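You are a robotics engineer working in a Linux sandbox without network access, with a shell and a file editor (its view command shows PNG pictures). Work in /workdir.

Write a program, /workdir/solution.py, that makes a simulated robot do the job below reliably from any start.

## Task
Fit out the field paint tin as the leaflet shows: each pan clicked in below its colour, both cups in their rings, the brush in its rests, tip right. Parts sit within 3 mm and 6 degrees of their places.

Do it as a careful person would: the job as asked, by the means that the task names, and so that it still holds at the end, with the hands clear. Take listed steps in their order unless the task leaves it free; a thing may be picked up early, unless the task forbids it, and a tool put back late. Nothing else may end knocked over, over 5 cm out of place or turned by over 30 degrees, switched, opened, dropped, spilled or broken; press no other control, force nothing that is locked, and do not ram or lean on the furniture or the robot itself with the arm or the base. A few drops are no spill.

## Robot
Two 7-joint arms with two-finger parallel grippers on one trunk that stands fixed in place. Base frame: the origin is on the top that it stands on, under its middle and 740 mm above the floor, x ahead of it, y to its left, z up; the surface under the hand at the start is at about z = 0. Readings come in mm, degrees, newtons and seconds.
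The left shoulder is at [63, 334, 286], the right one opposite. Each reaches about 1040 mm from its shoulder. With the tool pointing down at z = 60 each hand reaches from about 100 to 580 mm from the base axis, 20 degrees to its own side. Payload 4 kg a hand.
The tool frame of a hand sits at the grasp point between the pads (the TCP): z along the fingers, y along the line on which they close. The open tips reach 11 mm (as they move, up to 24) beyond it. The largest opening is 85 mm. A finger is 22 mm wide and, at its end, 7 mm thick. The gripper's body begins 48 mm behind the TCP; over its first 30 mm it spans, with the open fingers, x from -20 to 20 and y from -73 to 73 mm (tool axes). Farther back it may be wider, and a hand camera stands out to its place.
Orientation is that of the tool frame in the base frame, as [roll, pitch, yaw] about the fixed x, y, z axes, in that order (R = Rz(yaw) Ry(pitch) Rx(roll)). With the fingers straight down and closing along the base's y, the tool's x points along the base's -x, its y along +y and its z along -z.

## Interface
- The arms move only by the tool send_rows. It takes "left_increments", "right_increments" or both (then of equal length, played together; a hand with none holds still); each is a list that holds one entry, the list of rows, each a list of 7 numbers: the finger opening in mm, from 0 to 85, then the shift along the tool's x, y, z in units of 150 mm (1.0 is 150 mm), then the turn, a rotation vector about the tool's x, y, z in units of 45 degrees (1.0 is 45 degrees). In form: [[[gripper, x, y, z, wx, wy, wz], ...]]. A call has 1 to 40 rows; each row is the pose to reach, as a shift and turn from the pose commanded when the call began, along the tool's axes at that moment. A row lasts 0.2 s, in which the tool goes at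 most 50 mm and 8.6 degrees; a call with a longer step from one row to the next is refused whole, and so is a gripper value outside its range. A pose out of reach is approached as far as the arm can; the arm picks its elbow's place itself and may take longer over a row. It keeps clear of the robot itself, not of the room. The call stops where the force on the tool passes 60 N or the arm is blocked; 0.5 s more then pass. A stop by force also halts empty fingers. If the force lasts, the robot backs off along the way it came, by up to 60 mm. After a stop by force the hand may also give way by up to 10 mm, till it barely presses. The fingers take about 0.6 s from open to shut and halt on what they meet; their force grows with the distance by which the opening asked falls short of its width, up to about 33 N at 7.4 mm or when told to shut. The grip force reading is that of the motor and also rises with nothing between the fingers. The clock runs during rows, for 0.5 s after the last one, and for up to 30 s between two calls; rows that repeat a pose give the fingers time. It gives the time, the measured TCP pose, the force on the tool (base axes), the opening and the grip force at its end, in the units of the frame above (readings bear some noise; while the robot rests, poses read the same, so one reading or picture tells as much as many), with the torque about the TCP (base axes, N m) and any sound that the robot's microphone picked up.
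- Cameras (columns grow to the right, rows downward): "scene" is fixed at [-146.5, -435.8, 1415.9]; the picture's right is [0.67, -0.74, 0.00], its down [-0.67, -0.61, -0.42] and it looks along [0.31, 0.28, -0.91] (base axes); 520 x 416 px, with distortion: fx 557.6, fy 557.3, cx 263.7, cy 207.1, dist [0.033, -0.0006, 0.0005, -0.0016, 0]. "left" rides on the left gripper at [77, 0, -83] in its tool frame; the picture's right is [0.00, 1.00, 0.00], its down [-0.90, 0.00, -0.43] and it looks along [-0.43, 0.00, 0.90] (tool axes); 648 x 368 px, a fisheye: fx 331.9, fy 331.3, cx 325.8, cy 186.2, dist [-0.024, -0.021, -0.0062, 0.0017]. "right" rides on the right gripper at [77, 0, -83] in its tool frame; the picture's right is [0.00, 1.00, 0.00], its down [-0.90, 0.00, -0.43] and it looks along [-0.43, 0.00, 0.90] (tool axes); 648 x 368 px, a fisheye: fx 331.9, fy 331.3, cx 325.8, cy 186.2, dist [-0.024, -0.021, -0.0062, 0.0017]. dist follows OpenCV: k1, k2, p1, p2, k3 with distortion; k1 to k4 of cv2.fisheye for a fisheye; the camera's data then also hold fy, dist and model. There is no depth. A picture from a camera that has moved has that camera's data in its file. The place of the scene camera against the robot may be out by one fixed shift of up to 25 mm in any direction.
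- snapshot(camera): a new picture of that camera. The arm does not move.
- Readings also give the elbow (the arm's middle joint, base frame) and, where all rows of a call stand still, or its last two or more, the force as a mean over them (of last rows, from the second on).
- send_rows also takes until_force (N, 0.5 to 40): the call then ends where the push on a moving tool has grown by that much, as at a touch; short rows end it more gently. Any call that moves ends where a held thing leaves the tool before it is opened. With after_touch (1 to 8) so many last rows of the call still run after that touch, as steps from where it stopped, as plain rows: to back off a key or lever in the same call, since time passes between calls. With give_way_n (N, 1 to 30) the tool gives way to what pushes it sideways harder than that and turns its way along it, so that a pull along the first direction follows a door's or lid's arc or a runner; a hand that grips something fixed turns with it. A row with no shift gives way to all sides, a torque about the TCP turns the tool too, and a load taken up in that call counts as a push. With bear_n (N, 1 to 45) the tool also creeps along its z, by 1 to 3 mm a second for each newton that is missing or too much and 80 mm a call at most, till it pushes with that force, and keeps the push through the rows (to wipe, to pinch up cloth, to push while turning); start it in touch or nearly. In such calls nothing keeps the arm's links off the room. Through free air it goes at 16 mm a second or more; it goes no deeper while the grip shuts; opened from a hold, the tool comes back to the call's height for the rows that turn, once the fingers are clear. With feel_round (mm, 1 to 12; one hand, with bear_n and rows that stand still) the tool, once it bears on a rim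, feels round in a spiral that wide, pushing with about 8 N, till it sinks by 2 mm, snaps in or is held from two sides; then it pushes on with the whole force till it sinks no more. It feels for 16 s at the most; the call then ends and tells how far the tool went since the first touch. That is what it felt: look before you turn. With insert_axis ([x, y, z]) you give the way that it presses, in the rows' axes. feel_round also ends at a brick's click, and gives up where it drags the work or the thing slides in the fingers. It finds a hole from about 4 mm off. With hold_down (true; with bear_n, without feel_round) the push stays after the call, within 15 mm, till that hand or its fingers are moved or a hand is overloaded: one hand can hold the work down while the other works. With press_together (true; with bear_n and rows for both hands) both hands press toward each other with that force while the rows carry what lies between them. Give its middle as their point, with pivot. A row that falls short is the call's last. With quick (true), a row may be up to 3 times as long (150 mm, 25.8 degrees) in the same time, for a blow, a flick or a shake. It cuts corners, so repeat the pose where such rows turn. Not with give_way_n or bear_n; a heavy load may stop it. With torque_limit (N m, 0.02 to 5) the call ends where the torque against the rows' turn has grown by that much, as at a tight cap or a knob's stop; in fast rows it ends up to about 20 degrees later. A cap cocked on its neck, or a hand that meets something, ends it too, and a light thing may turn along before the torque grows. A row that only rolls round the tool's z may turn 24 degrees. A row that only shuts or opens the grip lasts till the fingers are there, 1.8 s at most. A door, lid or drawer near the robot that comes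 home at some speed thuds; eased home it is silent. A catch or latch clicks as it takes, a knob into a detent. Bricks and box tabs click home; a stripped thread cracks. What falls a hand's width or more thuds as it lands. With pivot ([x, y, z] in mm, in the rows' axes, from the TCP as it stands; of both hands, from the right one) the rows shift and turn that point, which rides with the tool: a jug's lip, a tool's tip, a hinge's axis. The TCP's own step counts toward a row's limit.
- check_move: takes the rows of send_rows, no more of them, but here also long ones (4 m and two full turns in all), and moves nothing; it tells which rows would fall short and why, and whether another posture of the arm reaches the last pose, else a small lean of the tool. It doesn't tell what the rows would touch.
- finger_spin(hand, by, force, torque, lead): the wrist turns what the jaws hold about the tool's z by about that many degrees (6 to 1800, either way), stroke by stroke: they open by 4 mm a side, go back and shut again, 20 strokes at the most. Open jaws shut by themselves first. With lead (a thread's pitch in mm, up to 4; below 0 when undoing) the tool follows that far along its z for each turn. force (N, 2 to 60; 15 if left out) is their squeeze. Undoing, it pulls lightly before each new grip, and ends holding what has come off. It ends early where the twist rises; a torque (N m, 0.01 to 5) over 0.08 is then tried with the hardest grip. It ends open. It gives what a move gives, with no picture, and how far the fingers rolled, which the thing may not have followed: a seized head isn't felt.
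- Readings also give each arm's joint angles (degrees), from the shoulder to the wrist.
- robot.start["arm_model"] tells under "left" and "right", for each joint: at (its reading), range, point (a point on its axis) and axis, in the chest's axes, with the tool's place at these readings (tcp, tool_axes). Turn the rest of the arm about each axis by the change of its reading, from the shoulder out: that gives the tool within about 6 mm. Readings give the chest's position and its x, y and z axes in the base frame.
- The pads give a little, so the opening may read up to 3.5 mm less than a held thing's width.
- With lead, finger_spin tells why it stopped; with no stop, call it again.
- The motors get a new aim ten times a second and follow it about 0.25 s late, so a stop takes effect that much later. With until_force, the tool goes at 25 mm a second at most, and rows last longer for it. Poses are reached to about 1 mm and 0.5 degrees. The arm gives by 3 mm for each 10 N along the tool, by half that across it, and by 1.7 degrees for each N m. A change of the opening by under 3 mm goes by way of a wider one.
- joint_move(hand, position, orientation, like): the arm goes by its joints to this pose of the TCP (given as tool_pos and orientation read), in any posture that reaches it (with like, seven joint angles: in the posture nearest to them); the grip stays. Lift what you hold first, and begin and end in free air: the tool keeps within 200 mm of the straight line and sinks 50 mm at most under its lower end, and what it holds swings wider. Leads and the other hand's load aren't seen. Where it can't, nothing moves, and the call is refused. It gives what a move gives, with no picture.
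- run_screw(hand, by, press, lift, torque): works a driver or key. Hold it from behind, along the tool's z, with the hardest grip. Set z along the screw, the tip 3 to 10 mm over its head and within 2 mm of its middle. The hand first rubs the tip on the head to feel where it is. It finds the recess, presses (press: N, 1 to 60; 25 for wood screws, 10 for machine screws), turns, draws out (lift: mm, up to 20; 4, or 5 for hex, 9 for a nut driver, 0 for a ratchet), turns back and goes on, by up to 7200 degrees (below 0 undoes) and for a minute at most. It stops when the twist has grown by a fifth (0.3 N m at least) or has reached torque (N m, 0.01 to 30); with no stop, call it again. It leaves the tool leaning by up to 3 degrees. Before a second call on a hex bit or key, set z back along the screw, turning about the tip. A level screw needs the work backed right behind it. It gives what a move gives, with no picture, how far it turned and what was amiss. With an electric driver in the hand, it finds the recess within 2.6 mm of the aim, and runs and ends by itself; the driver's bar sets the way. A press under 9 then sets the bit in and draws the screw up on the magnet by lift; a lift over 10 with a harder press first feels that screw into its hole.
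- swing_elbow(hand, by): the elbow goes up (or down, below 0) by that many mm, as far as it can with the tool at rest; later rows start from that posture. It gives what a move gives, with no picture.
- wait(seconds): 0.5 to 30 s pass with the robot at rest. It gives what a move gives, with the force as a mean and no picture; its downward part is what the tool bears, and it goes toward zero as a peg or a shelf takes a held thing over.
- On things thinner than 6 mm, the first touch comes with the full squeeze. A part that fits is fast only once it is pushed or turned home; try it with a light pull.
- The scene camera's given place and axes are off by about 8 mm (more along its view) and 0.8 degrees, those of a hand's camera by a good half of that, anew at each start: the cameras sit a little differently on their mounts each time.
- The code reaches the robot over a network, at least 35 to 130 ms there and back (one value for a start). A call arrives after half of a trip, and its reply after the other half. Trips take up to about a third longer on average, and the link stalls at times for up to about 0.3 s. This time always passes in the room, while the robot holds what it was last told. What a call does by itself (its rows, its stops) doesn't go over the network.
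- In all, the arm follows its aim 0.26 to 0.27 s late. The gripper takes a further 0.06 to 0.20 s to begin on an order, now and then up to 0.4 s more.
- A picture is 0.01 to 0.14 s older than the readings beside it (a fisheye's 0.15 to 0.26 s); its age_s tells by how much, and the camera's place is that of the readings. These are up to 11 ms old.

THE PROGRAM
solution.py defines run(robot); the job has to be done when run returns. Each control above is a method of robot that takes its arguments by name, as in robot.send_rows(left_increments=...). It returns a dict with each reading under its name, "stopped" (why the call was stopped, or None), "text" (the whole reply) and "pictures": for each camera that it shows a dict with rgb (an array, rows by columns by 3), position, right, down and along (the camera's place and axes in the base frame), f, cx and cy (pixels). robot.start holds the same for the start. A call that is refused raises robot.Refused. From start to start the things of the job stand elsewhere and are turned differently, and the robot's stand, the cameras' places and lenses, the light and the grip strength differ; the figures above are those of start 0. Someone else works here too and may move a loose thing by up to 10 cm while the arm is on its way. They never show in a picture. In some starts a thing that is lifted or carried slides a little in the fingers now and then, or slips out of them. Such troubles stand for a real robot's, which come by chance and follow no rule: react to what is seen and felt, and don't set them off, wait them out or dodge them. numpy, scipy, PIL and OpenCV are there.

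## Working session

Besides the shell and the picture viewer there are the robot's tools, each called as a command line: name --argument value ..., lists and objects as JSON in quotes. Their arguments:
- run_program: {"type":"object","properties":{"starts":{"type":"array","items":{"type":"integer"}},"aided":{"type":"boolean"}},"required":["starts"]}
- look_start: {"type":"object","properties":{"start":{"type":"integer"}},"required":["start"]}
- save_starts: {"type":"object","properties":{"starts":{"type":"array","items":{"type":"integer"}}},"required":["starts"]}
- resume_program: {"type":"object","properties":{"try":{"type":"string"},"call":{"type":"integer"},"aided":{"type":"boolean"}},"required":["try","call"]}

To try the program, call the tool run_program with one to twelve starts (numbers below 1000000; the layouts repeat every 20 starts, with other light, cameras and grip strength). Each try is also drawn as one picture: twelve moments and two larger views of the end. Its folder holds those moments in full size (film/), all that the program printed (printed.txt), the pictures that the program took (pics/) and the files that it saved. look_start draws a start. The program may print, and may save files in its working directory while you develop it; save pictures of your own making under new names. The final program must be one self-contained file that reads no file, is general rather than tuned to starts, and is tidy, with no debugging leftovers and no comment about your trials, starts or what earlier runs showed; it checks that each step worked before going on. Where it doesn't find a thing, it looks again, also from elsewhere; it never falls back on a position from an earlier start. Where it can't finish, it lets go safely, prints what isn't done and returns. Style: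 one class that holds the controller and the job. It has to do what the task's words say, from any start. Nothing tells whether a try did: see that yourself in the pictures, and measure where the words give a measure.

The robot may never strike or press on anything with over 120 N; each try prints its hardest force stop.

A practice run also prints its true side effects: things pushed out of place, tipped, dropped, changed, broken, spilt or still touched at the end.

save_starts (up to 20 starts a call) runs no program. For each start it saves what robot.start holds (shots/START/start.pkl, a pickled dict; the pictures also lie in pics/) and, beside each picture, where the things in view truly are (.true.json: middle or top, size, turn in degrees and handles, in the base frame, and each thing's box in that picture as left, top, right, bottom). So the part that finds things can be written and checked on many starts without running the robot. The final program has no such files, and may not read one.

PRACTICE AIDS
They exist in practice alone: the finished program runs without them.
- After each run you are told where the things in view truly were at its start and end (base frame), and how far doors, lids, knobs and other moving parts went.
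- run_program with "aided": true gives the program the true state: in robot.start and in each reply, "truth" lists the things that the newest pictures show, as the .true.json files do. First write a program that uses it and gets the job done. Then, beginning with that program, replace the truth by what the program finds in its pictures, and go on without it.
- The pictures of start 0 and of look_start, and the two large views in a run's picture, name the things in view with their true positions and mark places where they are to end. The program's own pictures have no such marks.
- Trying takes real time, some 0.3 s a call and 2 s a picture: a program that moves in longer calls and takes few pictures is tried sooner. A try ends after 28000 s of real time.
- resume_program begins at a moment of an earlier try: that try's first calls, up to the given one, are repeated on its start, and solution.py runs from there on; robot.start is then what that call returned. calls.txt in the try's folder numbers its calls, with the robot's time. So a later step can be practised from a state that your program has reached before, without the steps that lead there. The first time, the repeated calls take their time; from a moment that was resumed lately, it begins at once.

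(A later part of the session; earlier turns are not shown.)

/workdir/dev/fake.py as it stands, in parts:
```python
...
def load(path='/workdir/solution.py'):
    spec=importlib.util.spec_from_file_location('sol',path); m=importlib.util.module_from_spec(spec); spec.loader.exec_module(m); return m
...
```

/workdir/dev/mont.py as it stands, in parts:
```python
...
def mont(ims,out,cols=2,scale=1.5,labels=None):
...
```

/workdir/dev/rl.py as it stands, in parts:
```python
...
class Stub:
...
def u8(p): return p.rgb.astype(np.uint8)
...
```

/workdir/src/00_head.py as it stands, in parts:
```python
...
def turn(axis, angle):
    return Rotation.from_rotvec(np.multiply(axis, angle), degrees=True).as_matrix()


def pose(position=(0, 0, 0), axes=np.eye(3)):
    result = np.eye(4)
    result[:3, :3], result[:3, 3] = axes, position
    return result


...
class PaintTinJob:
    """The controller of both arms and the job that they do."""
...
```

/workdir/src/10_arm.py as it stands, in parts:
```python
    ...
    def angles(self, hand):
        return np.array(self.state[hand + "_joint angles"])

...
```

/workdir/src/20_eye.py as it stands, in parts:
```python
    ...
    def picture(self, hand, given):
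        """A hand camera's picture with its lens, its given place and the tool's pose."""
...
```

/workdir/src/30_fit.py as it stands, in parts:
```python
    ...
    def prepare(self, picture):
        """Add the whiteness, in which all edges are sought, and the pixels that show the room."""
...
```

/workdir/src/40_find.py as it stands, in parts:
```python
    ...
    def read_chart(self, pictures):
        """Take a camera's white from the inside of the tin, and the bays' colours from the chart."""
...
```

run_program --starts '[112,102,107,114]' --aided true

```text
start 112: the program ran to its end; ended at 728 s after 301 calls; force stops 0; side effects: none; picture: runs/009_start112/film.png
truly, at the start (base frame, mm): water cup middle [460.0, 140.0, 35.0], turned -90.0 degrees; water cup middle [460.0, -400.0, 35.0], turned -90.0 degrees; pocket brush middle [349.0, -355.0, 30.0], turned -90.0 degrees; yellow paint pan middle [320.0, 180.0, 25.0], turned -83.0 degrees; orange paint pan middle [259.0, -507.0, 25.0], turned 54.0 degrees; red paint pan middle [271.0, 214.0, 25.0], turned 171.0 degrees; pink paint pan middle [390.0, 180.0, 25.0], turned -98.0 degrees; purple paint pan middle [380.0, -430.0, 25.0], turned -86.0 degrees; blue paint pan middle [424.0, 25.0, 25.0], turned 89.0 degrees; teal paint pan middle [223.0, 115.0, 25.0], turned 18.0 degrees; green paint pan middle [310.0, -430.0, 25.0], turned -82.0 degrees; brown paint pan middle [330.0, 90.0, 25.0], turned 102.0 degrees; field paint tin lid middle [423.0, -130.0, 28.0], turned to -0.0 degrees (shut 180.0, open 0.0); field paint tin middle [305.0, -130.0, 26.0], turned -90.0 degrees; drawing board middle [345.0, -130.0, 15.0], turned -90.0 degrees; paint tin leaflet middle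 [630.0, 170.0, 133.0], turned -90.0 degrees
truly, at the end (base frame, mm): water cup middle [306.0, 29.0, 39.0], turned -90.0 degrees; water cup middle [305.0, -288.0, 39.0], turned -92.0 degrees; pocket brush middle [272.0, -140.0, 31.0], turned 180.0 degrees; yellow paint pan middle [322.0, -26.0, 29.0], turned -90.0 degrees; orange paint pan middle [322.0, -52.0, 29.0], turned 90.0 degrees; red paint pan middle [322.0, -78.0, 29.0], turned 90.0 degrees; pink paint pan middle [322.0, -104.0, 29.0], turned -90.0 degrees; purple paint pan middle [322.0, -130.0, 29.0], turned -90.0 degrees; blue paint pan middle [321.0, -156.0, 29.0], turned 91.0 degrees; teal paint pan middle [321.0, -182.0, 29.0], turned -90.0 degrees; green paint pan middle [321.0, -208.0, 29.0], turned -90.0 degrees; brown paint pan middle [321.0, -234.0, 29.0], turned 90.0 degrees; paint tin leaflet middle [630.0, 170.0, 133.0], turned -90.0 degrees; blue painting shirt middle [633.0, -601.0, 38.0]; washing basket middle [627.0, -590.0, 30.0], turned -90.0 degrees
truly, parts that move: field paint tin lid turns from 180 (shut) to 0 (open) degrees: -0 at the start, -0 to -0 on the way, -0 at the end
its pan 7 [ 0.5 -0.3 -0.8] 0.3
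inspect pan 8 0.91
sits pan 8 [ 0.4 -0.1 -0.2] 0.4
inspect pan 9 0.92
sits pan 9 [ 0.4 -0.2 -0.4] 0.8
plan left cup 570.2 left None [459.9 140.1  35.3] [0. 0. 1.] tool z [ 0.  0. -1.] cost 2 54.00000000000001 [306.  28.  39.] [0. 0. 1.]
confirm cup [0.6 0.2 0.1] 0.3 25.2 0.91
tin [ 305.61 -130.21    0.25] -0.1 19.2 0.95
press left cup [-0.52  0.1   3.93] [-0.3, 0.5, 0.9] stopped in row 12 (left hand): the force on the tool changed by as muc []
plan right cup 605.6 right None [ 460.4 -400.4   35.2] [0. 0. 1.] tool z [ 0.  0. -1.] cost 2 54.0 [ 305. -289.   39.] [0. 0. 1.]
confirm cup [-0.3 -0.  -0. ] 0.1 21.2 0.82
tin [ 305.34 -131.07    0.24] -0.17 16.3 0.93
press right cup [-0.93 -0.54  1.47] [-0.3, -2.2, 0.4] stopped in row 13 (right hand): the force on the tool changed by as mu []
tin [ 305.41 -129.91    0.2 ] -0.12 188.9 0.97
inspect pan 1 0.83
sits pan 1 [ 0.3  0.4 -1.3] 0.5
inspect pan 2 0.87
sits pan 2 [ 0.4  0.2 -1.2] 0.3
inspect pan 3 0.77
sits pan 3 [ 0.5  0.2 -1.3] 0.5
inspect pan 4 0.72
sits pan 4 [ 0.4  0.1 -1.1] 0.7
inspect pan 5 0.76
sits pan 5 [ 0.4  0.  -1.1] 0.3
inspect pan 6 0.87
sits pan 6 [ 0.5 -0.1 -1.1] 1.5
inspect pan 7 0.88
sits pan 7 [ 0.4 -0.2 -1. ] 1.0
inspect pan 8 0.89
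sits pan 8 [ 0.4 -0.  -0.8] 0.4
inspect pan 9 0.91
sits pan 9 [ 0.4 -0.3 -0.8] 1.2
inspect left cup 0.94
sits left cup [ 0.2  0.5 -0.8] 0.7
inspect right cup 0.95
sits right cup [ 0.5 -0.3 -0.7] 0.9
plan brush 663.5 right None [ 349.4 -355.4   29.8] [-0.  0.  1.] tool z [-0. -0. -1.] cost -5 26.00000000000002 [ 271. -141.   31.] [0. 0. 1.]
confirm brush [ 0.1  0.  -0.3] 0.4 20.2 0.77
tin [ 305.68 -129.47    0.23] -0.12 73.2 0.99
press brush [ 0.2   0.19 -0.54] [-0.7, 0.3, 0.8] stopped in row 15 (right hand): the force on the tool changed by as mu []
tin [ 305.68 -129.83    0.21] -0.1 196.3 0.99
inspect pan 1 0.82
sits pan 1 [ 0.5  0.4 -1.4] 1.4
inspect pan 2 0.87
sits pan 2 [ 0.5  0.  -1. ] 0.2
inspect pan 3 0.79
sits pan 3 [ 0.6  0.  -1.2] 0.7
inspect pan 4 0.73
sits pan 4 [ 0.5 -0.1 -0.7] 0.5
inspect pan 5 0.79
sits pan 5 [ 0.5 -0.  -0.8] 0.7
inspect pan 6 0.88
sits pan 6 [ 0.5 -0.1 -0.6] 1.3
inspect pan 7 0.89
sits pan 7 [ 0.5 -0.2 -0.7] 0.8
inspect pan 8 0.89
sits pan 8 [ 0.5 -0.1 -0.6] 0.4
inspect pan 9 0.91
sits pan 9 [ 0.5 -0.2 -0.5] 1.2
inspect left cup 0.94
sits left cup [ 0.2  0.4 -0.8] 0.8
inspect right cup 0.88
sits right cup [ 0.6 -0.3 -0.6] 0.8
inspect brush 0.86
sits brush [ 0.6  0.7 -0.9] 0.2
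The tin is fitted out.

start 102: the program ran to its end; ended at 774 s after 359 calls; force stops 0; side effects: none; picture: runs/009_start102/film.png
truly, at the start (base frame, mm): water cup middle [416.0, 97.0, 35.0], turned -111.0 degrees; water cup middle [410.0, -350.0, 35.0], turned -90.0 degrees; pocket brush middle [299.0, -305.0, 30.0], turned -90.0 degrees; yellow paint pan middle [200.0, 205.0, 25.0], turned 88.0 degrees; orange paint pan middle [183.0, -339.0, 25.0], turned 66.0 degrees; red paint pan middle [148.0, 259.0, 25.0], turned 35.0 degrees; pink paint pan middle [340.0, 230.0, 25.0], turned -98.0 degrees; purple paint pan middle [330.0, -380.0, 25.0], turned -86.0 degrees; blue paint pan middle [356.0, 123.0, 25.0], turned -140.0 degrees; teal paint pan middle [99.0, 136.0, 7.0], turned 180.0 degrees; green paint pan middle [260.0, -380.0, 25.0], turned -82.0 degrees; brown paint pan middle [260.0, 160.0, 25.0], turned -93.0 degrees; field paint tin lid middle [373.0, -80.0, 28.0], turned to -0.0 degrees (shut 180.0, open 0.0); drawing board middle [295.0, -80.0, 15.0], turned -90.0 degrees; field paint tin middle [255.0, -80.0, 26.0], turned -90.0 degrees; paint tin leaflet middle [580.0, 220.0, 133.0], turned -90.0 degrees
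truly, at the end (base frame, mm): water cup middle [255.0, 78.0, 39.0], turned -110.0 degrees; water cup middle [255.0, -238.0, 39.0], turned 29.0 degrees; pocket brush middle [222.0, -90.0, 31.0], turned -180.0 degrees; yellow paint pan middle [271.0, 24.0, 29.0], turned 90.0 degrees; orange paint pan middle [271.0, -2.0, 29.0], turned 90.0 degrees; red paint pan middle [271.0, -28.0, 29.0], turned 90.0 degrees; pink paint pan middle [271.0, -54.0, 29.0], turned -90.0 degrees; purple paint pan middle [271.0, -80.0, 29.0], turned -90.0 degrees; blue paint pan middle [271.0, -106.0, 29.0], turned -90.0 degrees; teal paint pan middle [271.0, -132.0, 29.0], turned -89.0 degrees; green paint pan middle [271.0, -158.0, 29.0], turned 91.0 degrees; brown paint pan middle [271.0, -184.0, 29.0], turned -90.0 degrees; paint tin leaflet middle [580.0, 220.0, 133.0], turned -90.0 degrees; blue painting shirt middle [583.0, -551.0, 38.0]; washing basket middle [577.0, -540.0, 30.0], turned -90.0 degrees; field paint tin lid middle [373.0, -80.0, 28.0], turned to -0.0 degrees (shut 180.0, open 0.0)
truly, parts that move: field paint tin lid turns from 180 (shut) to 0 (open) degrees: -0 at the start, -0 to -0 on the way, -0 at the end
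n 7 0.9
sits pan 7 [ 0.3 -0.1 -0.2] 0.3
inspect pan 8 0.92
sits pan 8 [ 0.4 -0.   0.1] 0.4
inspect pan 9 0.94
sits pan 9 [0.3 0.2 0.4] 0.5
plan left cup 608.9 left None [416.6  97.5  35.1] [ 0. -0.  1.] tool z [ 0. -0. -1.] cost 2 54.00000000000001 [255.  78.  39.] [0. 0. 1.]
confirm cup [-0.2 -0.1  0. ] 0.2 27.1 0.92
tin [255.63 -79.98   0.03] 0.1 16.7 0.95
press left cup [0.55 0.26 0.11] [0.5, -0.1, 0.7] stopped in row 14 (left hand): the force on the tool changed by as muc []
plan right cup 643.7 right None [ 410.5 -350.    35.1] [ 0. -0.  1.] tool z [ 0.04  0.08 -1.  ] cost 8 54.00000000000001 [ 256. -238.   39.] [0. 0. 1.]
confirm cup [ 0.2 -0.6  0.1] 0.2 23.2 0.87
tin [255.62 -80.23   0.03] 0.02 57.1 0.99
press right cup [0.09 0.27 0.32] [0.2, -0.7, 0.7] stopped in row 15 (right hand): the force on the tool changed by as mu []
tin [255.8  -79.98   0.03] 0.03 193.8 0.99
inspect pan 1 0.93
sits pan 1 [ 0.7 -0.2 -0.1] 0.9
inspect pan 2 0.9
sits pan 2 [ 0.7 -0.2  0. ] 0.8
inspect pan 3 0.9
sits pan 3 [ 0.5 -0.  -0.1] 0.4
inspect pan 4 0.82
sits pan 4 [ 0.6  0.  -0.1] 0.3
inspect pan 5 0.77
sits pan 5 [ 0.8  0.  -0. ] 0.8
inspect pan 6 0.8
sits pan 6 [0.6 0.1 0.1] 0.3
inspect pan 7 0.88
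sits pan 7 [ 0.6  0.1 -0.1] 0.5
inspect pan 8 0.9
sits pan 8 [ 0.6  0.1 -0.1] 0.9
inspect pan 9 0.93
sits pan 9 [0.7 0.3 0.2] 0.6
inspect left cup 0.97
sits left cup [ 1.  -0.2  0.1] 0.5
inspect right cup 0.98
sits right cup [ 0.6  0.1 -0.1] 0.4
plan brush 701.6 right None [ 299.2 -304.9   30. ] [-0. -0.  1.] tool z [-0.09  0.   -1.  ] cost 1 26.00000000000002 [222. -92.  31.] [0. 0. 1.]
confirm brush [ 0.8 -0.6 -0.4] 0.4 21.2 0.79
tin [255.41 -80.07   0.02] 0.04 71.0 0.99
press brush [ 0.06  0.4  -0.51] [0.5, -1.0, 0.8] stopped in row 15 (right hand): the force on the tool changed by as mu []
tin [255.41 -79.91   0.02] 0.03 194.5 0.99
inspect pan 1 0.92
sits pan 1 [ 0.5 -0.3 -0.2] 0.8
inspect pan 2 0.91
sits pan 2 [ 0.5 -0.2 -0.2] 0.5
inspect pan 3 0.92
sits pan 3 [ 0.3 -0.1 -0.2] 0.4
inspect pan 4 0.86
sits pan 4 [ 0.5  0.  -0.3] 0.5
inspect pan 5 0.75
sits pan 5 [ 0.6 -0.1 -0.2] 0.6
inspect pan 6 0.79
sits pan 6 [ 0.6 -0.  -0.5] 0.7
inspect pan 7 0.89
sits pan 7 [ 0.5 -0.1 -0.4] 0.5
inspect pan 8 0.92
sits pan 8 [ 0.5 -0.1 -0.4] 0.6
inspect pan 9 0.94
sits pan 9 [ 0.5 -0.  -0.3] 0.8
inspect left cup 0.97
sits left cup [ 0.9 -0.2 -0.1] 0.8
inspect right cup 0.93
sits right cup [ 0.5 -0.4 -0.4] 0.9
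inspect brush 0.93
sits brush [ 0.8  1.4 -0.6] 0.1
The tin is fitted out.

start 107: the program ran to its end; ended at 4534 s after 1652 calls; force stops 0; side effects: none; picture: runs/009_start107/film.png
truly, at the start (base frame, mm): water cup middle [382.0, 51.0, 35.0], turned 99.0 degrees; water cup middle [410.0, -400.0, 35.0], turned -90.0 degrees; pocket brush middle [299.0, -355.0, 30.0], turned -90.0 degrees; yellow paint pan middle [219.0, 233.0, 25.0], turned -146.0 degrees; orange paint pan middle [101.0, -426.0, 11.0], turned -17.0 degrees; red paint pan middle [104.0, 184.0, 11.0], turned 40.0 degrees; pink paint pan middle [340.0, 180.0, 25.0], turned -98.0 degrees; purple paint pan middle [330.0, -430.0, 25.0], turned -86.0 degrees; blue paint pan middle [330.0, 110.0, 25.0], turned -90.0 degrees; teal paint pan middle [118.0, 72.0, 11.0], turned 11.0 degrees; green paint pan middle [260.0, -430.0, 25.0], turned -82.0 degrees; brown paint pan middle [260.0, 110.0, 25.0], turned -93.0 degrees; field paint tin lid middle [373.0, -130.0, 28.0], turned to -0.0 degrees (shut 180.0, open 0.0); field paint tin middle [255.0, -130.0, 26.0], turned -90.0 degrees; drawing board middle [295.0, -130.0, 15.0], turned -90.0 degrees; paint tin leaflet middle [580.0, 170.0, 133.0], turned -90.0 degrees
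truly, at the end (base frame, mm): water cup middle [255.0, 29.0, 39.0], turned 99.0 degrees; water cup middle [255.0, -289.0, 39.0], turned 9.0 degrees; pocket brush middle [221.0, -139.0, 31.0], turned 180.0 degrees; yellow paint pan middle [270.0, -26.0, 29.0], turned -90.0 degrees; orange paint pan middle [101.0, -426.0, 11.0], turned -17.0 degrees; red paint pan middle [270.0, -78.0, 29.0], turned -90.0 degrees; pink paint pan middle [270.0, -104.0, 29.0], turned -90.0 degrees; purple paint pan middle [270.0, -130.0, 29.0], turned -90.0 degrees; blue paint pan middle [270.0, -156.0, 29.0], turned -89.0 degrees; teal paint pan middle [270.0, -182.0, 29.0], turned 90.0 degrees; green paint pan middle [270.0, -208.0, 29.0], turned 90.0 degrees; brown paint pan middle [270.0, -234.0, 29.0], turned -90.0 degrees; paint tin leaflet middle [580.0, 170.0, 133.0], turned -90.0 degrees; blue painting shirt middle [583.0, -601.0, 38.0]; washing basket middle [577.0, -590.0, 30.0], turned -90.0 degrees; yellow painting shirt middle [572.0, -289.0, 38.0]
truly, parts that move: field paint tin lid turns from 180 (shut) to 0 (open) degrees: -0 at the start, -0 to -0 on the way, -0 at the end
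 [-1.0, -0.0, 0.2], 3, 0.62)]
  fit pan [268. -58.  36.] [-0.09  0.13 -0.99] 2 12.6 0.7 False
  fit pan [268. -58.  36.] [-0.09  0.13 -0.99] 2 12.8 0.71 False
examine [([276.0, -56.0, 33.0], [-0.0, 0.0, -1.0], 2, 0.48), ([276.0, -56.0, 33.0], [0.0, 0.3, -1.0], -2, 0.38), ([278.0, -54.0, 29.0], [0.0, 0.0, -1.0], -2, 0.38), ([277.0, -57.0, 29.0], [-0.0, 0.0, 1.0], -23, 0.38)]
  fit pan [ 309. -135.   40.] [-1.  0.  0.] 2 8.4 0.67 False
  fit pan [345. -18.  33.] [-1. -0. -0.] 1 11.2 0.68 False
  fit pan [ 307. -143.   47.] [-1.   -0.    0.01] 1 12.0 0.78 False
  fit pan [309. -73.  37.] [-0.96 -0.01 -0.28] 2 6.8 0.66 False
  fit pan [ 303. -151.   49.] [-0.88  0.14  0.46] 1 8.1 0.8 False
examine [([306.0, -149.0, 39.0], [-0.9, 0.0, -0.5], 7, 0.59), ([310.0, -150.0, 40.0], [-1.0, -0.0, -0.3], 6, 0.62), ([319.0, -150.0, 40.0], [-0.9, 0.0, -0.3], 3, 0.56), ([311.0, -145.0, 33.0], [-1.0, 0.0, 0.0], 3, 0.59)]
  fit pan [267. -57.  29.] [ 0. -0. -1.] 2 11.2 0.74 False
  fit pan [ 309. -165.   34.] [-0.99  0.01 -0.11] 2 6.9 0.69 False
  fit pan [ 310. -118.   35.] [-1.  0.  0.] 2 7.0 0.71 False
  fit pan [356. -35.  40.] [-0.92 -0.02 -0.39] 2 6.3 0.84 False
examine [([267.0, -60.0, 36.0], [-0.9, 0.0, -0.5], 3, 0.53), ([261.0, -62.0, 45.0], [0.0, 0.8, -0.5], -6, 0.3), ([271.0, -57.0, 29.0], [0.0, -0.0, 1.0], -6, 0.55), ([271.0, -57.0, 34.0], [-0.6, 0.0, 0.8], -10, 0.47)]
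  fit pan [ 297. -123.   38.] [-0.91 -0.    0.42] 2 9.0 0.65 False
examine [([305.0, -120.0, 36.0], [-0.9, 0.0, -0.5], 13, 0.76), ([296.0, -120.0, 47.0], [-1.0, -0.0, -0.3], 10, 0.7), ([308.0, -116.0, 33.0], [-1.0, -0.0, -0.1], 8, 0.75), ([298.0, -123.0, 29.0], [-0.0, -0.0, -1.0], 2, 0.45)]
plan pan 2 4509.6 left 1 [ 305.5 -120.3   36.1] [-0.87  0.   -0.49] tool z [ 0.01  0.   -1.  ] cost 43 50.0 [335. 100.  29.] [-1.  0.  0.]
confirm pan [-0.3  1.3  1.5] 5.1 -8.9 0.17
tin [ 254.24 -130.28    0.11] -0.01 135.5 0.99
inspect pan 1 0.93
sits pan 1 [ 0.3 -0.  -0.3] 0.4
inspect pan 3 0.82
sits pan 3 [ 0.2  0.1 -0.3] 0.9
inspect pan 4 0.89
sits pan 4 [ 0.2  0.2 -0.3] 1.7
inspect pan 5 0.82
sits pan 5 [ 0.2 -0.  -0.3] 0.3
inspect pan 6 0.88
sits pan 6 [ 0.2 -0.3 -0.5] 1.1
inspect pan 7 0.91
sits pan 7 [ 0.2 -0.4 -0.5] 0.7
inspect pan 8 0.92
sits pan 8 [ 0.3 -0.5 -0.6] 1.1
inspect pan 9 0.94
sits pan 9 [ 0.3 -0.6 -0.6] 1.2
inspect left cup 0.97
sits left cup [ 0.8  0.8 -0.3] 1.0
inspect right cup 0.96
sits right cup [ 0.9 -1.3 -0.4] 1.4
inspect brush 0.9
sits brush [ 0.3  1.6 -0.2] 0.5
Not in place: pan 2.

start 114: the program ran to its end; ended at 3791 s after 1612 calls; force stops 0; side effects: none; picture: runs/009_start114/film.png
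truly, at the start (base frame, mm): water cup middle [448.0, 23.0, 35.0], turned -92.0 degrees; water cup middle [410.0, -450.0, 35.0], turned -90.0 degrees; pocket brush middle [299.0, -405.0, 30.0], turned -90.0 degrees; yellow paint pan middle [270.0, 130.0, 25.0], turned -83.0 degrees; orange paint pan middle [149.0, -535.0, 25.0], turned 134.0 degrees; red paint pan middle [120.0, 74.0, 17.0], turned -91.0 degrees; pink paint pan middle [340.0, 130.0, 25.0], turned -98.0 degrees; purple paint pan middle [330.0, -480.0, 25.0], turned -86.0 degrees; blue paint pan middle [330.0, 60.0, 25.0], turned -90.0 degrees; teal paint pan middle [113.0, -28.0, 11.0], turned 159.0 degrees; green paint pan middle [208.0, -472.0, 25.0], turned 86.0 degrees; brown paint pan middle [260.0, 60.0, 25.0], turned -93.0 degrees; field paint tin lid middle [373.0, -180.0, 28.0], turned to -0.0 degrees (shut 180.0, open 0.0); paint tin leaflet middle [580.0, 120.0, 133.0], turned -90.0 degrees; field paint tin middle [255.0, -180.0, 26.0], turned -90.0 degrees; drawing board middle [295.0, -180.0, 15.0], turned -90.0 degrees
truly, at the end (base frame, mm): water cup middle [470.0, -27.0, 35.0], turned 158.0 degrees; water cup middle [254.0, -338.0, 39.0], turned -9.0 degrees; pocket brush middle [220.0, -190.0, 31.0], turned 180.0 degrees; yellow paint pan middle [270.0, -75.0, 29.0], turned -90.0 degrees; orange paint pan middle [270.0, -101.0, 29.0], turned 90.0 degrees; red paint pan middle [270.0, -127.0, 29.0], turned -90.0 degrees; pink paint pan middle [270.0, -153.0, 29.0], turned -90.0 degrees; purple paint pan middle [270.0, -179.0, 29.0], turned -90.0 degrees; blue paint pan middle [270.0, -205.0, 29.0], turned -90.0 degrees; teal paint pan middle [270.0, -231.0, 29.0], turned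 90.0 degrees; green paint pan middle [270.0, -257.0, 29.0], turned -90.0 degrees; brown paint pan middle [270.0, -283.0, 29.0], turned -89.0 degrees; blue painting shirt middle [583.0, -651.0, 38.0]; washing basket middle [577.0, -640.0, 30.0], turned -90.0 degrees; paint tin leaflet middle [580.0, 120.0, 133.0], turned -90.0 degrees; yellow painting shirt middle [572.0, -339.0, 38.0]
truly, parts that move: field paint tin lid turns from 180 (shut) to 0 (open) degrees: -0 at the start, -0 to -0 on the way, -0 at the end
 0.66 False
examine []
  fit cup [253. -18.  47.] [0.02 0.9  0.43] 2 13.0 0.73 False
examine [([255.0, -21.0, 43.0], [-0.0, 0.5, 0.9], 11, 0.54), ([253.0, -21.0, 43.0], [-0.0, 0.4, -0.9], 8, 0.58), ([253.0, -9.0, 36.0], [0.0, 0.0, -1.0], 5, 0.49), ([254.0, -19.0, 45.0], [0.0, 0.7, -0.7], 4, 0.51)]
  fit cup [477. -26.  28.] [-0.01  0.79 -0.61] 2 7.4 0.67 False
examine [([472.0, -29.0, 38.0], [0.0, 1.0, -0.0], 3, 0.0), ([472.0, -29.0, 38.0], [-0.0, 1.0, 0.0], 3, 0.0), ([473.0, -27.0, 48.0], [-0.0, 1.0, 0.0], 0, 0.0), ([473.0, -27.0, 48.0], [0.0, 1.0, -0.0], 0, 0.0)]
  fit cup [421. -66.  51.] [-0. -0. -1.] 2 7.2 0.69 False
examine []
  fit cup [257. -23.  48.] [0.02 0.97 0.25] 1 10.4 0.76 False
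examine [([254.0, -21.0, 42.0], [0.0, 0.8, 0.5], 18, 0.82), ([257.0, -20.0, 42.0], [-0.0, 0.8, 0.5], 11, 0.66)]
plan left cup 3444.1 left 0 [253.7 -20.7  42.1] [0.03 0.84 0.55] tool z [-0.18  0.11 -0.98] cost 46 54.0 [314.  71.  35.] [0. 0. 1.]
confirm cup [ 0.2  0.3 -0.6] 1.9 -8.7 0.12
  fit cup [236. -30.  47.] [-0.  0.  1.] 1 14.0 0.8 False
  fit cup [239. -28.  42.] [0.01 0.06 1.  ] 1 10.8 0.77 False
plan left cup 3515.5 left None [235.8 -30.1  47.2] [-0.  0.  1.] tool z [-0.  0. -1.] cost 2 54.00000000000001 [254. -21.  39.] [0. 0. 1.]
confirm cup [ 0.2 -1.5  0.1] 0.4 -12.5 0.14
  fit cup [471. -29.  29.] [ 0.02  0.76 -0.65] 2 7.1 0.69 False
examine [([468.0, -29.0, 27.0], [-0.0, 0.5, -0.9], 2, 0.43), ([472.0, -36.0, 20.0], [-0.0, 1.0, 0.0], 1, 0.0), ([472.0, -36.0, 20.0], [0.0, 1.0, -0.0], 1, 0.0), ([466.0, -34.0, 44.0], [0.0, 0.5, -0.9], 1, 0.42)]
  fit cup [236. -30.  47.] [-0. -0.  1.] 1 14.3 0.81 False
  fit cup [239. -28.  42.] [0.   0.06 1.  ] 1 11.1 0.78 False
plan left cup 3739.9 left None [235.5 -30.3  47.2] [-0. -0.  1.] tool z [-0. -0. -1.] cost 5 54.0 [254. -21.  39.] [0. 0. 1.]
confirm cup [-0.6  0.2 -0. ] 0.2 -14.6 0.08
tin [ 253.81 -179.37    0.14] -0.08 201.5 0.99
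inspect pan 1 0.87
sits pan 1 [ 0.3  0.  -0.6] 0.3
inspect pan 2 0.88
sits pan 2 [ 0.4 -0.  -0.6] 0.3
inspect pan 3 0.84
sits pan 3 [ 0.4  0.  -0.6] 0.6
inspect pan 4 0.79
sits pan 4 [ 0.4  0.  -0.6] 1.3
inspect pan 5 0.82
sits pan 5 [ 0.4 -0.  -0.6] 0.9
inspect pan 6 0.91
sits pan 6 [ 0.3 -0.2 -0.4] 1.2
inspect pan 7 0.9
sits pan 7 [ 0.5 -0.1 -0.7] 0.3
inspect pan 8 0.89
sits pan 8 [ 0.4 -0.2 -0.6] 0.4
inspect pan 9 0.94
sits pan 9 [ 0.4  0.1 -0.3] 0.7
inspect right cup 0.95
sits right cup [ 0.4 -0.6 -0.6] 0.9
inspect brush 0.88
sits brush [-0.1  0.7 -0.8] 0.2
Not in place: left cup.
```

```bash
cd /workdir; grep -v "^inspect\|^sits" runs/009_start107/printed.txt | cut -c1-250 | head -70
```

```text
tin right [ 255.28 -129.87    0.11] -0.04 [ 0.38  6.49  3.23  0.08 -0.18  0.13]
tin left [ 255.38 -130.01    0.08] 0.12 [ 0.95 -0.37 -3.88 -0.07  0.04  0.04]
  fit cup [ 411. -400.   35.] [0. 0. 1.] 1 20.9 0.94 True
  fit cup [383.  51.  35.] [ 0. -0.  1.] 2 34.3 0.98 True
  fit brush [ 299. -355.   30.] [-0.  0.  1.] 2 32.2 0.86 True
  fit pan [ 331. -430.   25.] [-0. -0.  1.] 2 46.6 0.98 True
  fit pan [ 102. -426.   11.] [-1.  0.  0.] 3 26.1 0.91 True
  fit pan [331. 110.  25.] [-0. -0.  1.] 2 42.1 0.98 True
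  fit pan [ 261. -430.   25.] [0. 0. 1.] 2 43.5 0.95 True
  fit pan [220. 233.  25.] [-0. -0.  1.] 3 57.4 0.94 True
  fit pan [341. 180.  25.] [ 0. -0.  1.] 2 39.3 0.97 True
  fit pan [105. 183.  11.] [-1. -0.  0.] 3 20.7 0.93 True
  fit pan [119.  72.  11.] [-1. -0.  0.] 3 20.1 0.92 True
  fit pan [261. 110.  25.] [-0. -0.  1.] 3 44.2 0.86 True
plan pan 1 108.5 left 0 [219.6 232.6  24.9] [-0. -0.  1.] tool z [-0.15  0.21 -0.97] cost 23 36.00000000000001 [415. 220.  25.] [0. 0. 1.]
confirm pan [-0.   0.1  0.1] 0.2 31.0 0.97
confirm pan [-0.4 -0.5 -0. ] 0.2 32.0 0.98
plan pan 1 149.9 left None [414.7 219.6  25.1] [-0. -0.  1.] tool z [-0. -0. -1.] cost 8 50.0 [271. -26.  29.] [0. 0. 1.]
confirm pan [ 0.3  0.5 -0. ] 0.3 31.0 0.97
tin [ 255.12 -130.04    0.09] 0.05 29.6 0.98
press pan 1 [-0.75  0.81 -0.07] [-0.2, 0.1, 0.7] stopped in row 12 (left hand): the force on the tool changed by as muc ['heard: snap']
examine []
examine [([104.0, 183.0, 10.0], [-1.0, -0.0, 0.0], 35, 0.85), ([104.0, 183.0, 10.0], [-1.0, -0.0, -0.1], 23, 0.71), ([104.0, 183.0, 13.0], [-1.0, -0.0, 0.2], 15, 0.63), ([104.0, 183.0, 10.0], [-0.4, -0.0, -0.9], 11, 0.69)]
examine [([119.0, 72.0, 11.0], [-1.0, 0.0, -0.0], 39, 0.9), ([118.0, 72.0, 11.0], [-1.0, -0.0, 0.1], 25, 0.79), ([119.0, 72.0, 11.0], [-1.0, 0.0, 0.0], 13, 0.84), ([119.0, 72.0, 11.0], [-0.4, -0.0, -0.9], 7, 0.77)]
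  fit pan [262. -68.  29.] [ 0. -0. -1.] 1 6.2 0.88 False
  fit pan [298. -18.  29.] [ 0. -0. -1.] 2 6.1 0.74 False
examine []
  fit pan [ 277. -174.   29.] [ 0.  0. -1.] 2 11.9 0.73 False
  fit pan [ 277. -198.   29.] [ 0.  0. -1.] 1 7.8 0.69 False
  fit pan [ 277. -174.   29.] [ 0.  0. -1.] 2 11.4 0.71 False
  fit pan [ 310. -108.   40.] [-0.92  0.   -0.38] 1 9.5 0.73 False
  fit pan [ 277. -177.   32.] [-0.45  0.01 -0.89] 2 9.4 0.66 False
  fit pan [ 278. -197.   36.] [-0.15  0.03  0.99] 1 11.4 0.89 False
  fit pan [ 278. -218.   36.] [-0.85  0.05 -0.52] 1 10.5 0.83 False
  fit pan [ 277. -178.   33.] [-0.52  0.01 -0.86] 2 9.1 0.65 False
  fit pan [426. -21.  43.] [-0.86  0.01 -0.52] 1 6.1 0.7 False
  fit pan [459. -20.  32.] [-0.73 -0.   -0.68] 1 7.0 0.72 False
examine [([272.0, -196.0, 35.0], [-0.9, -0.0, -0.3], 10, 0.65), ([272.0, -195.0, 36.0], [-0.9, 0.0, -0.4], 8, 0.6), ([273.0, -200.0, 29.0], [0.0, 0.0, -1.0], 8, 0.57), ([273.0, -198.0, 33.0], [0.0, -0.0, -1.0], 4, 0.5)]
  fit pan [ 314. -221.   37.] [-1. -0.  0.] 2 12.9 0.69 False
  fit pan [ 270. -132.   37.] [-1. -0.  0.] 1 6.4 0.72 False
  fit pan [ 271. -120.   29.] [-0.  0. -1.] 1 6.7 0.72 False
  fit pan [ 300. -139.   40.] [-0.89  0.05  0.45] 2 9.6 0.67 False
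  fit pan [ 299. -215.   37.] [-0.94  0.07  0.34] 2 11.6 0.67 False
  fit pan [ 272. -196.   35.] [-0.94 -0.01 -0.35] 2 9.9 0.65 False
  fit pan [ 272. -196.   35.] [-0.94 -0.01 -0.35] 2 9.9 0.65 False
  fit pan [ 300. -180.   42.] [-0.88  0.03 -0.47] 2 14.9 0.7 False
  fit pan [ 272. -220.   39.] [-0.18 -0.   -0.98] 2 16.4 0.8 True
examine [([271.0, -222.0, 36.0], [-0.9, 0.0, -0.4], 11, 0.68), ([270.0, -217.0, 29.0], [-0.0, 0.0, -1.0], 10, 0.61), ([271.0, -221.0, 36.0], [-0.9, 0.0, -0.4], 9, 0.62), ([272.0, -219.0, 33.0], [-0.0, 0.0, -1.0], 7, 0.52)]
plan pan 2 343.4 right 1 [ 271.2 -221.6   36. ] [-0.94  0.02 -0.35] tool z [-0.01 -0.1  -1.  ] cost 22 50.0 [ 396. -480.   29.] [-1.  0.  0.]
confirm pan [ 0.2 -0.  -0.1] 0.5 -2.2 0.34
  fit pan [ 269. -237.   25.] [ 0.  0. -1.] 3 11.9 0.65 False
  fit pan [ 268. -135.   29.] [ 0.  0. -1.] 2 15.3 0.74 False
  fit pan [ 268. -110.   29.] [ 0.  0. -1.] 2 11.7 0.73 False
  fit pan [ 268. -135.   29.] [ 0.  0. -1.] 2 15.3 0.73 False
  fit pan [ 268. -110.   29.] [ 0.  0. -1.] 2 11.8 0.73 False
  fit pan [269. -91.  29.] [-0. -0. -1.] 1 6.7 0.81 False
  fit pan [ 103. -425.   11.] [-1.  0.  0.] 2 12.8 0.88 False
  fit pan [ 102. -425.   11.] [-1.  0.  0.] 2 12.9 0.88 False
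  fit pan [ 269. -109.   28.] [ 0.1   0.08 -0.99] 2 9.5 0.74 False
  fit pan [ 312. -174.   41.] [-0.99  0.03  0.12] 3 10.4 0.65 False
  fit pan [ 269. -109.   28.] [ 0.12  0.1  -0.99] 2 9.1 0.72 False
  fit pan [269. -95.  37.] [-0.82 -0.02 -0.57] 1 7.7 0.78 False
  fit pan [269. -68.  34.] [-0.77  0.09 -0.63] 1 6.8 0.85 False
  fit pan [ 103. -424.   12.] [-1.    0.01 -0.02] 2 9.6 0.81 False
  fit pan [ 102. -426.   10.] [-1.    0.01 -0.01] 2 11.5 0.9 False
examine []
  fit pan [ 102. -427.   11.] [-1. -0.  0.] 3 30.9 0.92 True
examine []
  fit pan [ 102. -426.   11.] [-1. -0.  0.] 3 23.7 0.81 True
examine []
```

```bash
cd /workdir; grep -v "^inspect\|^sits" runs/009_start114/printed.txt | cut -c1-250 | head -100
```

```text
tin right [ 254.38 -179.48   -0.14] -0.06 [-1.3  -3.98  0.73 -0.04 -0.13 -0.61]
tin left [ 254.4  -180.03    0.48] 0.09 [-4.04  0.16 -7.62 -0.14 -0.29  0.15]
  fit cup [ 409. -450.   35.] [0. 0. 1.] 3 40.4 0.95 True
  fit brush [ 298. -405.   30.] [-0.  0.  1.] 2 31.9 0.85 True
  fit pan [ 330. -480.   25.] [-0. -0.  1.] 3 60.8 0.97 True
  fit pan [ 208. -472.   25.] [ 0. -0.  1.] 2 46.4 0.96 True
  fit pan [330.  59.  25.] [-0. -0.  1.] 2 44.8 0.98 True
  fit pan [340. 129.  25.] [0. 0. 1.] 1 23.4 0.96 True
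  fit pan [270. 129.  25.] [-0. -0.  1.] 2 43.0 0.93 True
  fit pan [ 149. -534.   25.] [-0.  0.  1.] 2 44.4 0.95 True
  fit pan [113. -28.  11.] [-1.  0.  0.] 3 21.5 0.96 True
  fit pan [260.  59.  25.] [-0.  0.  1.] 2 43.7 0.98 True
  fit cup [447.  23.  36.] [-0.01  0.    1.  ] 1 16.5 0.97 True
  fit pan [119.  74.  17.] [-0.01  0.76  0.65] 3 23.5 0.74 False
  fit pan [119.  74.  17.] [-0.    0.76  0.65] 3 23.5 0.74 False
plan pan 1 107.7 left None [269.6 129.4  25. ] [-0. -0.  1.] tool z [ 0. -0. -1.] cost 1 50.0 [270. -76.  29.] [0. 0. 1.]
confirm pan [-0.2  0.1  0. ] 0.3 31.3 0.98
tin [ 254.12 -180.17    0.17] 0.01 27.3 0.98
press pan 1 [ 0.34 -0.34 -0.  ] [0.8, 1.0, 5.5]  ['heard: snap']
plan pan 2 159.7 right None [ 148.7 -534.5   24.9] [-0.  0.  1.] tool z [-0.06  0.06 -1.  ] cost 13 50.00000000000001 [ 270. -102.   29.] [0. 0. 1.]
confirm pan [ 0.3 -0.6 -0.1] 0.2 22.8 0.81
tin [ 253.68 -180.05    0.16] -0.07 76.3 0.99
press pan 2 [ 0.46 -0.35  0.17] [-0.1, 0.1, 0.4] stopped in row 12 (right hand): the force on the tool changed by as mu ['heard: snap']
examine [([119.0, 74.0, 18.0], [-0.0, 0.8, 0.6], 37, 0.74), ([120.0, 74.0, 17.0], [0.0, 0.8, 0.6], 34, 0.72), ([118.0, 74.0, 7.0], [0.0, 0.0, 1.0], 1, 0.4)]
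plan pan 3 233.9 left 0 [119.4  74.   17.9] [-0.    0.76  0.65] tool z [ 0.08  0.   -1.  ] cost 37 36.00000000000001 [174.  50.  25.] [0. 0. 1.]
confirm pan [-0.1 -0.1 -0.1] 0.2 25.9 0.8
confirm pan [ 0.5 -0.7  0. ] 0.4 27.7 0.93
plan pan 3 269.7 left None [174.6  49.3  25.2] [ 0. -0.  1.] tool z [-0.  0. -1.] cost 8 50.0 [ 270. -128.   29.] [0. 0. 1.]
confirm pan [-0.1  0.5  0. ] 0.2 30.3 0.96
tin [ 253.53 -180.37    0.17] 0.03 54.6 0.99
press pan 3 [ 0.62 -0.07  0.14] [0.3, 0.7, 6.2]  ['heard: snap']
plan pan 4 309.8 left None [339.8 129.3  25.2] [0. 0. 1.] tool z [-0.  0. -1.] cost 3 50.0 [ 270. -154.   29.] [0. 0. 1.]
confirm pan [-0.4  0.4 -0. ] 0.0 32.2 0.98
tin [ 253.71 -180.33    0.18] 0.07 68.8 0.99
press pan 4 [ 0.72 -0.3   0.03] [-0.3, 1.8, 6.9]  ['heard: snap']
plan pan 5 333.7 right None [ 329.6 -479.6   25.1] [-0. -0.  1.] tool z [ 0. -0. -1.] cost 2 50.0 [ 270. -180.   29.] [0. 0. 1.]
confirm pan [ 0.  -0.7 -0.1] 0.3 30.7 0.98
tin [ 253.31 -180.08    0.15] -0.07 83.7 0.99
press pan 5 [ 0.77 -0.22 -0.08] [1.0, -1.6, 6.5]  ['heard: snap']
plan pan 6 375.2 left None [329.7  59.5  25.1] [-0. -0.  1.] tool z [ 0. -0. -1.] cost 2 50.0 [ 269. -206.   29.] [0. 0. 1.]
confirm pan [-0.3  0.2 -0. ] 0.3 31.8 0.98
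tin [ 253.52 -180.27    0.18] -0.04 76.0 0.99
press pan 6 [0.93 0.02 0.02] [1.6, 0.7, 5.5]  ['heard: snap']
examine [([113.0, -28.0, 11.0], [-1.0, -0.0, 0.0], 27, 0.84), ([112.0, -28.0, 11.0], [-1.0, -0.0, 0.1], 23, 0.84), ([113.0, -28.0, 11.0], [-1.0, 0.0, -0.0], 15, 0.76), ([112.0, -28.0, 11.0], [-1.0, 0.0, -0.1], 14, 0.77)]
plan pan 7 449.5 left 1 [112.7 -28.3  10.8] [-1. -0.  0.] tool z [-0.26 -0.01 -0.97] cost 37 50.0 [154.  10.  29.] [-1.  0.  0.]
confirm pan [0.4 0.5 0. ] 0.2 11.4 0.91
confirm pan [-0.7 -0.1  0. ] 0.2 9.9 0.85
plan pan 7 480.6 left 0 [152.9   9.7  29.2] [-1. -0.  0.] tool z [-0.    0.5  -0.87] cost 62 50.0 [154.  10.  25.] [0. 0. 1.]
confirm pan [ 0.3 -0.6 -0.2] 0.1 14.9 0.68
  fit pan [153.   9.  29.] [-1.  0. -0.] 1 17.0 0.71 False
examine [([153.0, 9.0, 29.0], [-1.0, -0.0, -0.0], 37, 0.86), ([153.0, 9.0, 29.0], [-1.0, 0.0, -0.0], 18, 0.79), ([160.0, 8.0, 21.0], [-0.0, 1.0, -0.0], 6, 0.77), ([153.0, 6.0, 11.0], [-0.5, -0.0, -0.9], -1, 0.45)]
plan pan 7 508.0 left 1 [153.2   8.9  28.8] [-1. -0. -0.] tool z [-0.  0. -1.] cost 17 50.0 [154.  10.  29.] [-1.  0.  0.]
confirm pan [-0.4  0.2 -0. ] 0.3 12.2 0.93
confirm pan [-0.3  0.1 -0. ] 0.3 11.3 0.88
plan pan 7 562.5 left 0 [153.3   9.9  29.1] [-1.  0.  0.] tool z [-0.36  0.61 -0.71] cost 57 50.0 [154.  10.  25.] [0. 0. 1.]
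confirm pan [ 0.1 -0.3 -0.1] 0.3 22.8 0.94
confirm pan [ 0.3 -1.   0. ] 0.6 17.9 0.78
plan pan 7 597.4 left None [153.9   8.8  25.2] [0. 0. 1.] tool z [-0.  0. -1.] cost 2 50.0 [ 269. -232.   29.] [0. 0. 1.]
confirm pan [-0.4 -0.1  0. ] 0.4 31.3 0.98
tin [ 253.76 -179.94    0.17] -0.04 76.4 0.99
press pan 7 [ 0.87 -0.35  0.14] [0.4, -0.3, 6.8]  ['heard: snap']
plan pan 8 632.0 right None [ 207.7 -471.6   25. ] [ 0. -0.  1.] tool z [ 0.01  0.17 -0.98] cost 14 50.0 [ 270. -258.   29.] [0. 0. 1.]
confirm pan [ 0.2 -0.8 -0.1] 0.5 28.6 0.96
tin [ 253.42 -179.01    0.15] -0.08 74.6 0.99
press pan 8 [0.88 0.46 2.06] [0.2, 0.0, -0.1] stopped in row 11 (right hand): the force on the tool changed by as mu ['heard: snap']
plan pan 9 672.2 left None [259.7  59.4  25.1] [-0.  0.  1.] tool z [-0. -0. -1.] cost 2 50.0 [ 269. -283.   29.] [0. 0. 1.]
confirm pan [-0.2  0.1  0. ] 0.4 31.5 0.98
tin [ 253.69 -179.85    0.17] -0.06 60.7 0.99
press pan 9 [ 1.1  -0.02  0.01] [0.2, 1.1, 2.9]  ['heard: snap']
tin [ 253.82 -179.53    0.15] -0.07 201.3 0.99
examine []
  fit cup [279.  -8.  43.] [0. 0. 1.] 1 13.1 0.81 False
  fit cup [275. -10.  39.] [0.   0.04 1.  ] 1 11.0 0.8 False
plan left cup 784.3 left None [278.9  -7.6  43.1] [0. 0. 1.] tool z [ 0.  0. -1.] cost 2 54.00000000000001 [254. -21.  39.] [0. 0. 1.]
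confirm cup [ 1.3 -0.9 -0. ] 0.5 -11.4 0.16
  fit cup [236. -30.  47.] [-0.  0.  1.] 1 14.4 0.81 False
  fit cup [238. -29.  43.] [-0.03  0.04  1.  ] 1 11.2 0.78 False
plan left cup 836.9 left None [235.6 -30.2  47.2] [-0.  0.  1.] tool z [-0.  0. -1.] cost 2 54.00000000000001 [254. -21.  39.] [0. 0. 1.]
confirm cup [-0.6 -2.3  0. ] 0.2 -11.9 0.15
  fit cup [ 229. -312.   47.] [-0.  0.  1.] 2 10.5 0.81 False
  fit cup [ 249. -334.   50.] [-0.  1. -0.] 2 7.3 0.69 False
  fit cup [ 308. -117.   53.] [0.   0.97 0.23] 1 6.1 0.78 False
  fit cup [472. -29.  29.] [ 0.01  0.76 -0.65] 2 7.1 0.69 False
  fit cup [ 227. -309.   50.] [-0.02  0.04  1.  ] 2 8.2 0.78 False
plan left cup 972.4 right None [ 228.8 -311.7   47.2] [-0.  0.  1.] tool z [-0.23 -0.13 -0.97] cost 24 54.00000000000001 [254. -21.  39.] [0. 0. 1.]
confirm cup [-0.   0.5  0. ] 0.1 -13.9 0.13
  fit cup [ 237. -303.   47.] [0. 0. 1.] 1 12.4 0.92 False
  fit cup [ 237. -303.   47.] [0. 0. 1.] 1 12.5 0.92 False
  fit cup [ 233. -290.   58.] [0.06 0.29 0.96] 1 7.4 0.73 False
  fit cup [ 234. -299.   52.] [0.01 0.22 0.97] 1 6.4 0.68 False
plan left cup 1071.7 right None [ 237.2 -303.    47.2] [0. 0. 1.] tool z [-0.17  0.   -0.98] cost 21 54.0 [254. -21.  39.] [0. 0. 1.]
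confirm cup [-1.7  0.1 -0. ] 0.6 -17.5 0.06
  fit cup [ 237. -302.   47.] [0. 0. 1.] 1 12.3 0.91 False
  fit cup [ 237. -303.   47.] [ 0. -0.  1.] 1 12.2 0.91 False
  fit cup [ 251. -331.   50.] [ 0.  1. -0.] 1 8.5 0.76 False
  fit cup [ 239. -304.   45.] [0.02 0.06 1.  ] 1 9.5 0.86 False
  fit cup [ 235. -294.   54.] [-0.02  0.35  0.93] 1 6.4 0.69 False
plan left cup 1136.4 right None [ 237.1 -302.7   47.2] [ 0. -0.  1.] tool z [-0.13 -0.22 -0.97] cost 21 54.0 [254. -21.  39.] [0. 0. 1.]
confirm cup [ 0.3 -0.9 -0. ] 0.1 -10.9 0.18
plan right cup 1169.7 right None [ 409.5 -449.9   34.9] [0. 0. 1.] tool z [ 0.09  0.15 -0.98] cost 15 54.0 [ 254. -338.   39.] [0. 0. 1.]
```

```bash
cd /workdir/dev; cat > rl2.py <<'EOF'
from ev import *
import re
def session(m,start,upto=10**9):
    """job with mounts/white/tin as printed, and its pictures"""
    run=start if isinstance(start,str) else sorted(glob.glob(f'/workdir/runs/*_start{start}'))[-1]
    out=[];f=open(run+'/log.pkl','rb'); P=[]; k=-1
    while k<upto:
        try: n,a,r=pickle.load(f)
        except EOFError: break
        k+=1
        if n=='start':
            j=m.PaintTinJob(Stub(r)); continue
        if not isinstance(r,dict): continue
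        if 'left_tool_pos' in r: j.state=r; j.waiting={h:j.angles(h) for h in m.HANDS}
        if n=='snapshot':
            g=dict(r['pictures'][a['camera']]); g['rgb']=cv2.imdecode(g['rgb'],1)
            p=j.picture(a['camera'],g); p.truth=r.get('truth'); p.call=k; p.time=j.state['time_s']; P.append(p)
    T=[]
    for line in open(run+'/printed.txt'):
        if line.startswith(('tin right','tin left')):
            v=[float(x) for x in re.findall(r'-?\d+\.?\d*',line)]; j.mount[line.split()[1]]=np.array(v[4:10]); T.append(v[:4])
    T=np.mean(T,0); j.tin=m.pose(T[:3],m.turn(m.Z,T[3]))
    for h in ('right','left'): j.read_chart([p for p in P if p.hand==h][:4])
    for p in P: j.prepare(p)
    return j,P
def show(P,cols=3,scale=1.0,out='a'):
    mont([u8(p) for p in P],f'/workdir/view/{out}.png',cols,scale,[f'{p.call} {p.hand} t={p.time:.0f}' for p in P])
EOF
python - <<'EOF'
from rl2 import *
m=load(); j,P=session(m,114,480)
V=[p for p in P if 735<p.time<900]
print(len(V)); show(V[:12])
for p in V[:12]: print(p.call,[t['centre'] for t in p.truth if 'cup' in t['name']])
print([t for t in P[0].truth if 'board' in t['name'] or 'leaf' in t['name']])
EOF
```

```text
20
323 [[448.0, 23.0, 35.0], [410.0, -450.0, 35.0]]
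328 [[458.0, -18.0, 40.0], [410.0, -450.0, 35.0]]
332 [[470.0, -27.0, 35.0], [410.0, -450.0, 35.0]]
335 [[470.0, -27.0, 35.0], [410.0, -450.0, 35.0]]
338 [[470.0, -27.0, 35.0], [410.0, -450.0, 35.0]]
342 [[470.0, -27.0, 35.0], [410.0, -450.0, 35.0]]
347 [[470.0, -27.0, 35.0], [410.0, -450.0, 35.0]]
351 [[470.0, -27.0, 35.0], [410.0, -450.0, 35.0]]
354 [[470.0, -27.0, 35.0], [410.0, -450.0, 35.0]]
357 [[470.0, -27.0, 35.0], [410.0, -450.0, 35.0]]
362 [[470.0, -27.0, 35.0], [410.0, -450.0, 35.0]]
366 [[470.0, -27.0, 35.0], [410.0, -450.0, 35.0]]
[{'name': 'drawing board', 'centre': [295.0, -180.0, 15.0], 'size': [760.0, 330.0, 29.0], 'yaw': -90.0, 'tilt': 0, 'foot_top_z': [0.0, 29.0]}, {'name': 'paint tin leaflet', 'centre': [580.0, 120.0, 133.0], 'size': [420.0, 193.0, 265.0], 'yaw': -90.0, 'tilt': 0, 'foot_top_z': [0.0, 265.0]}]
```

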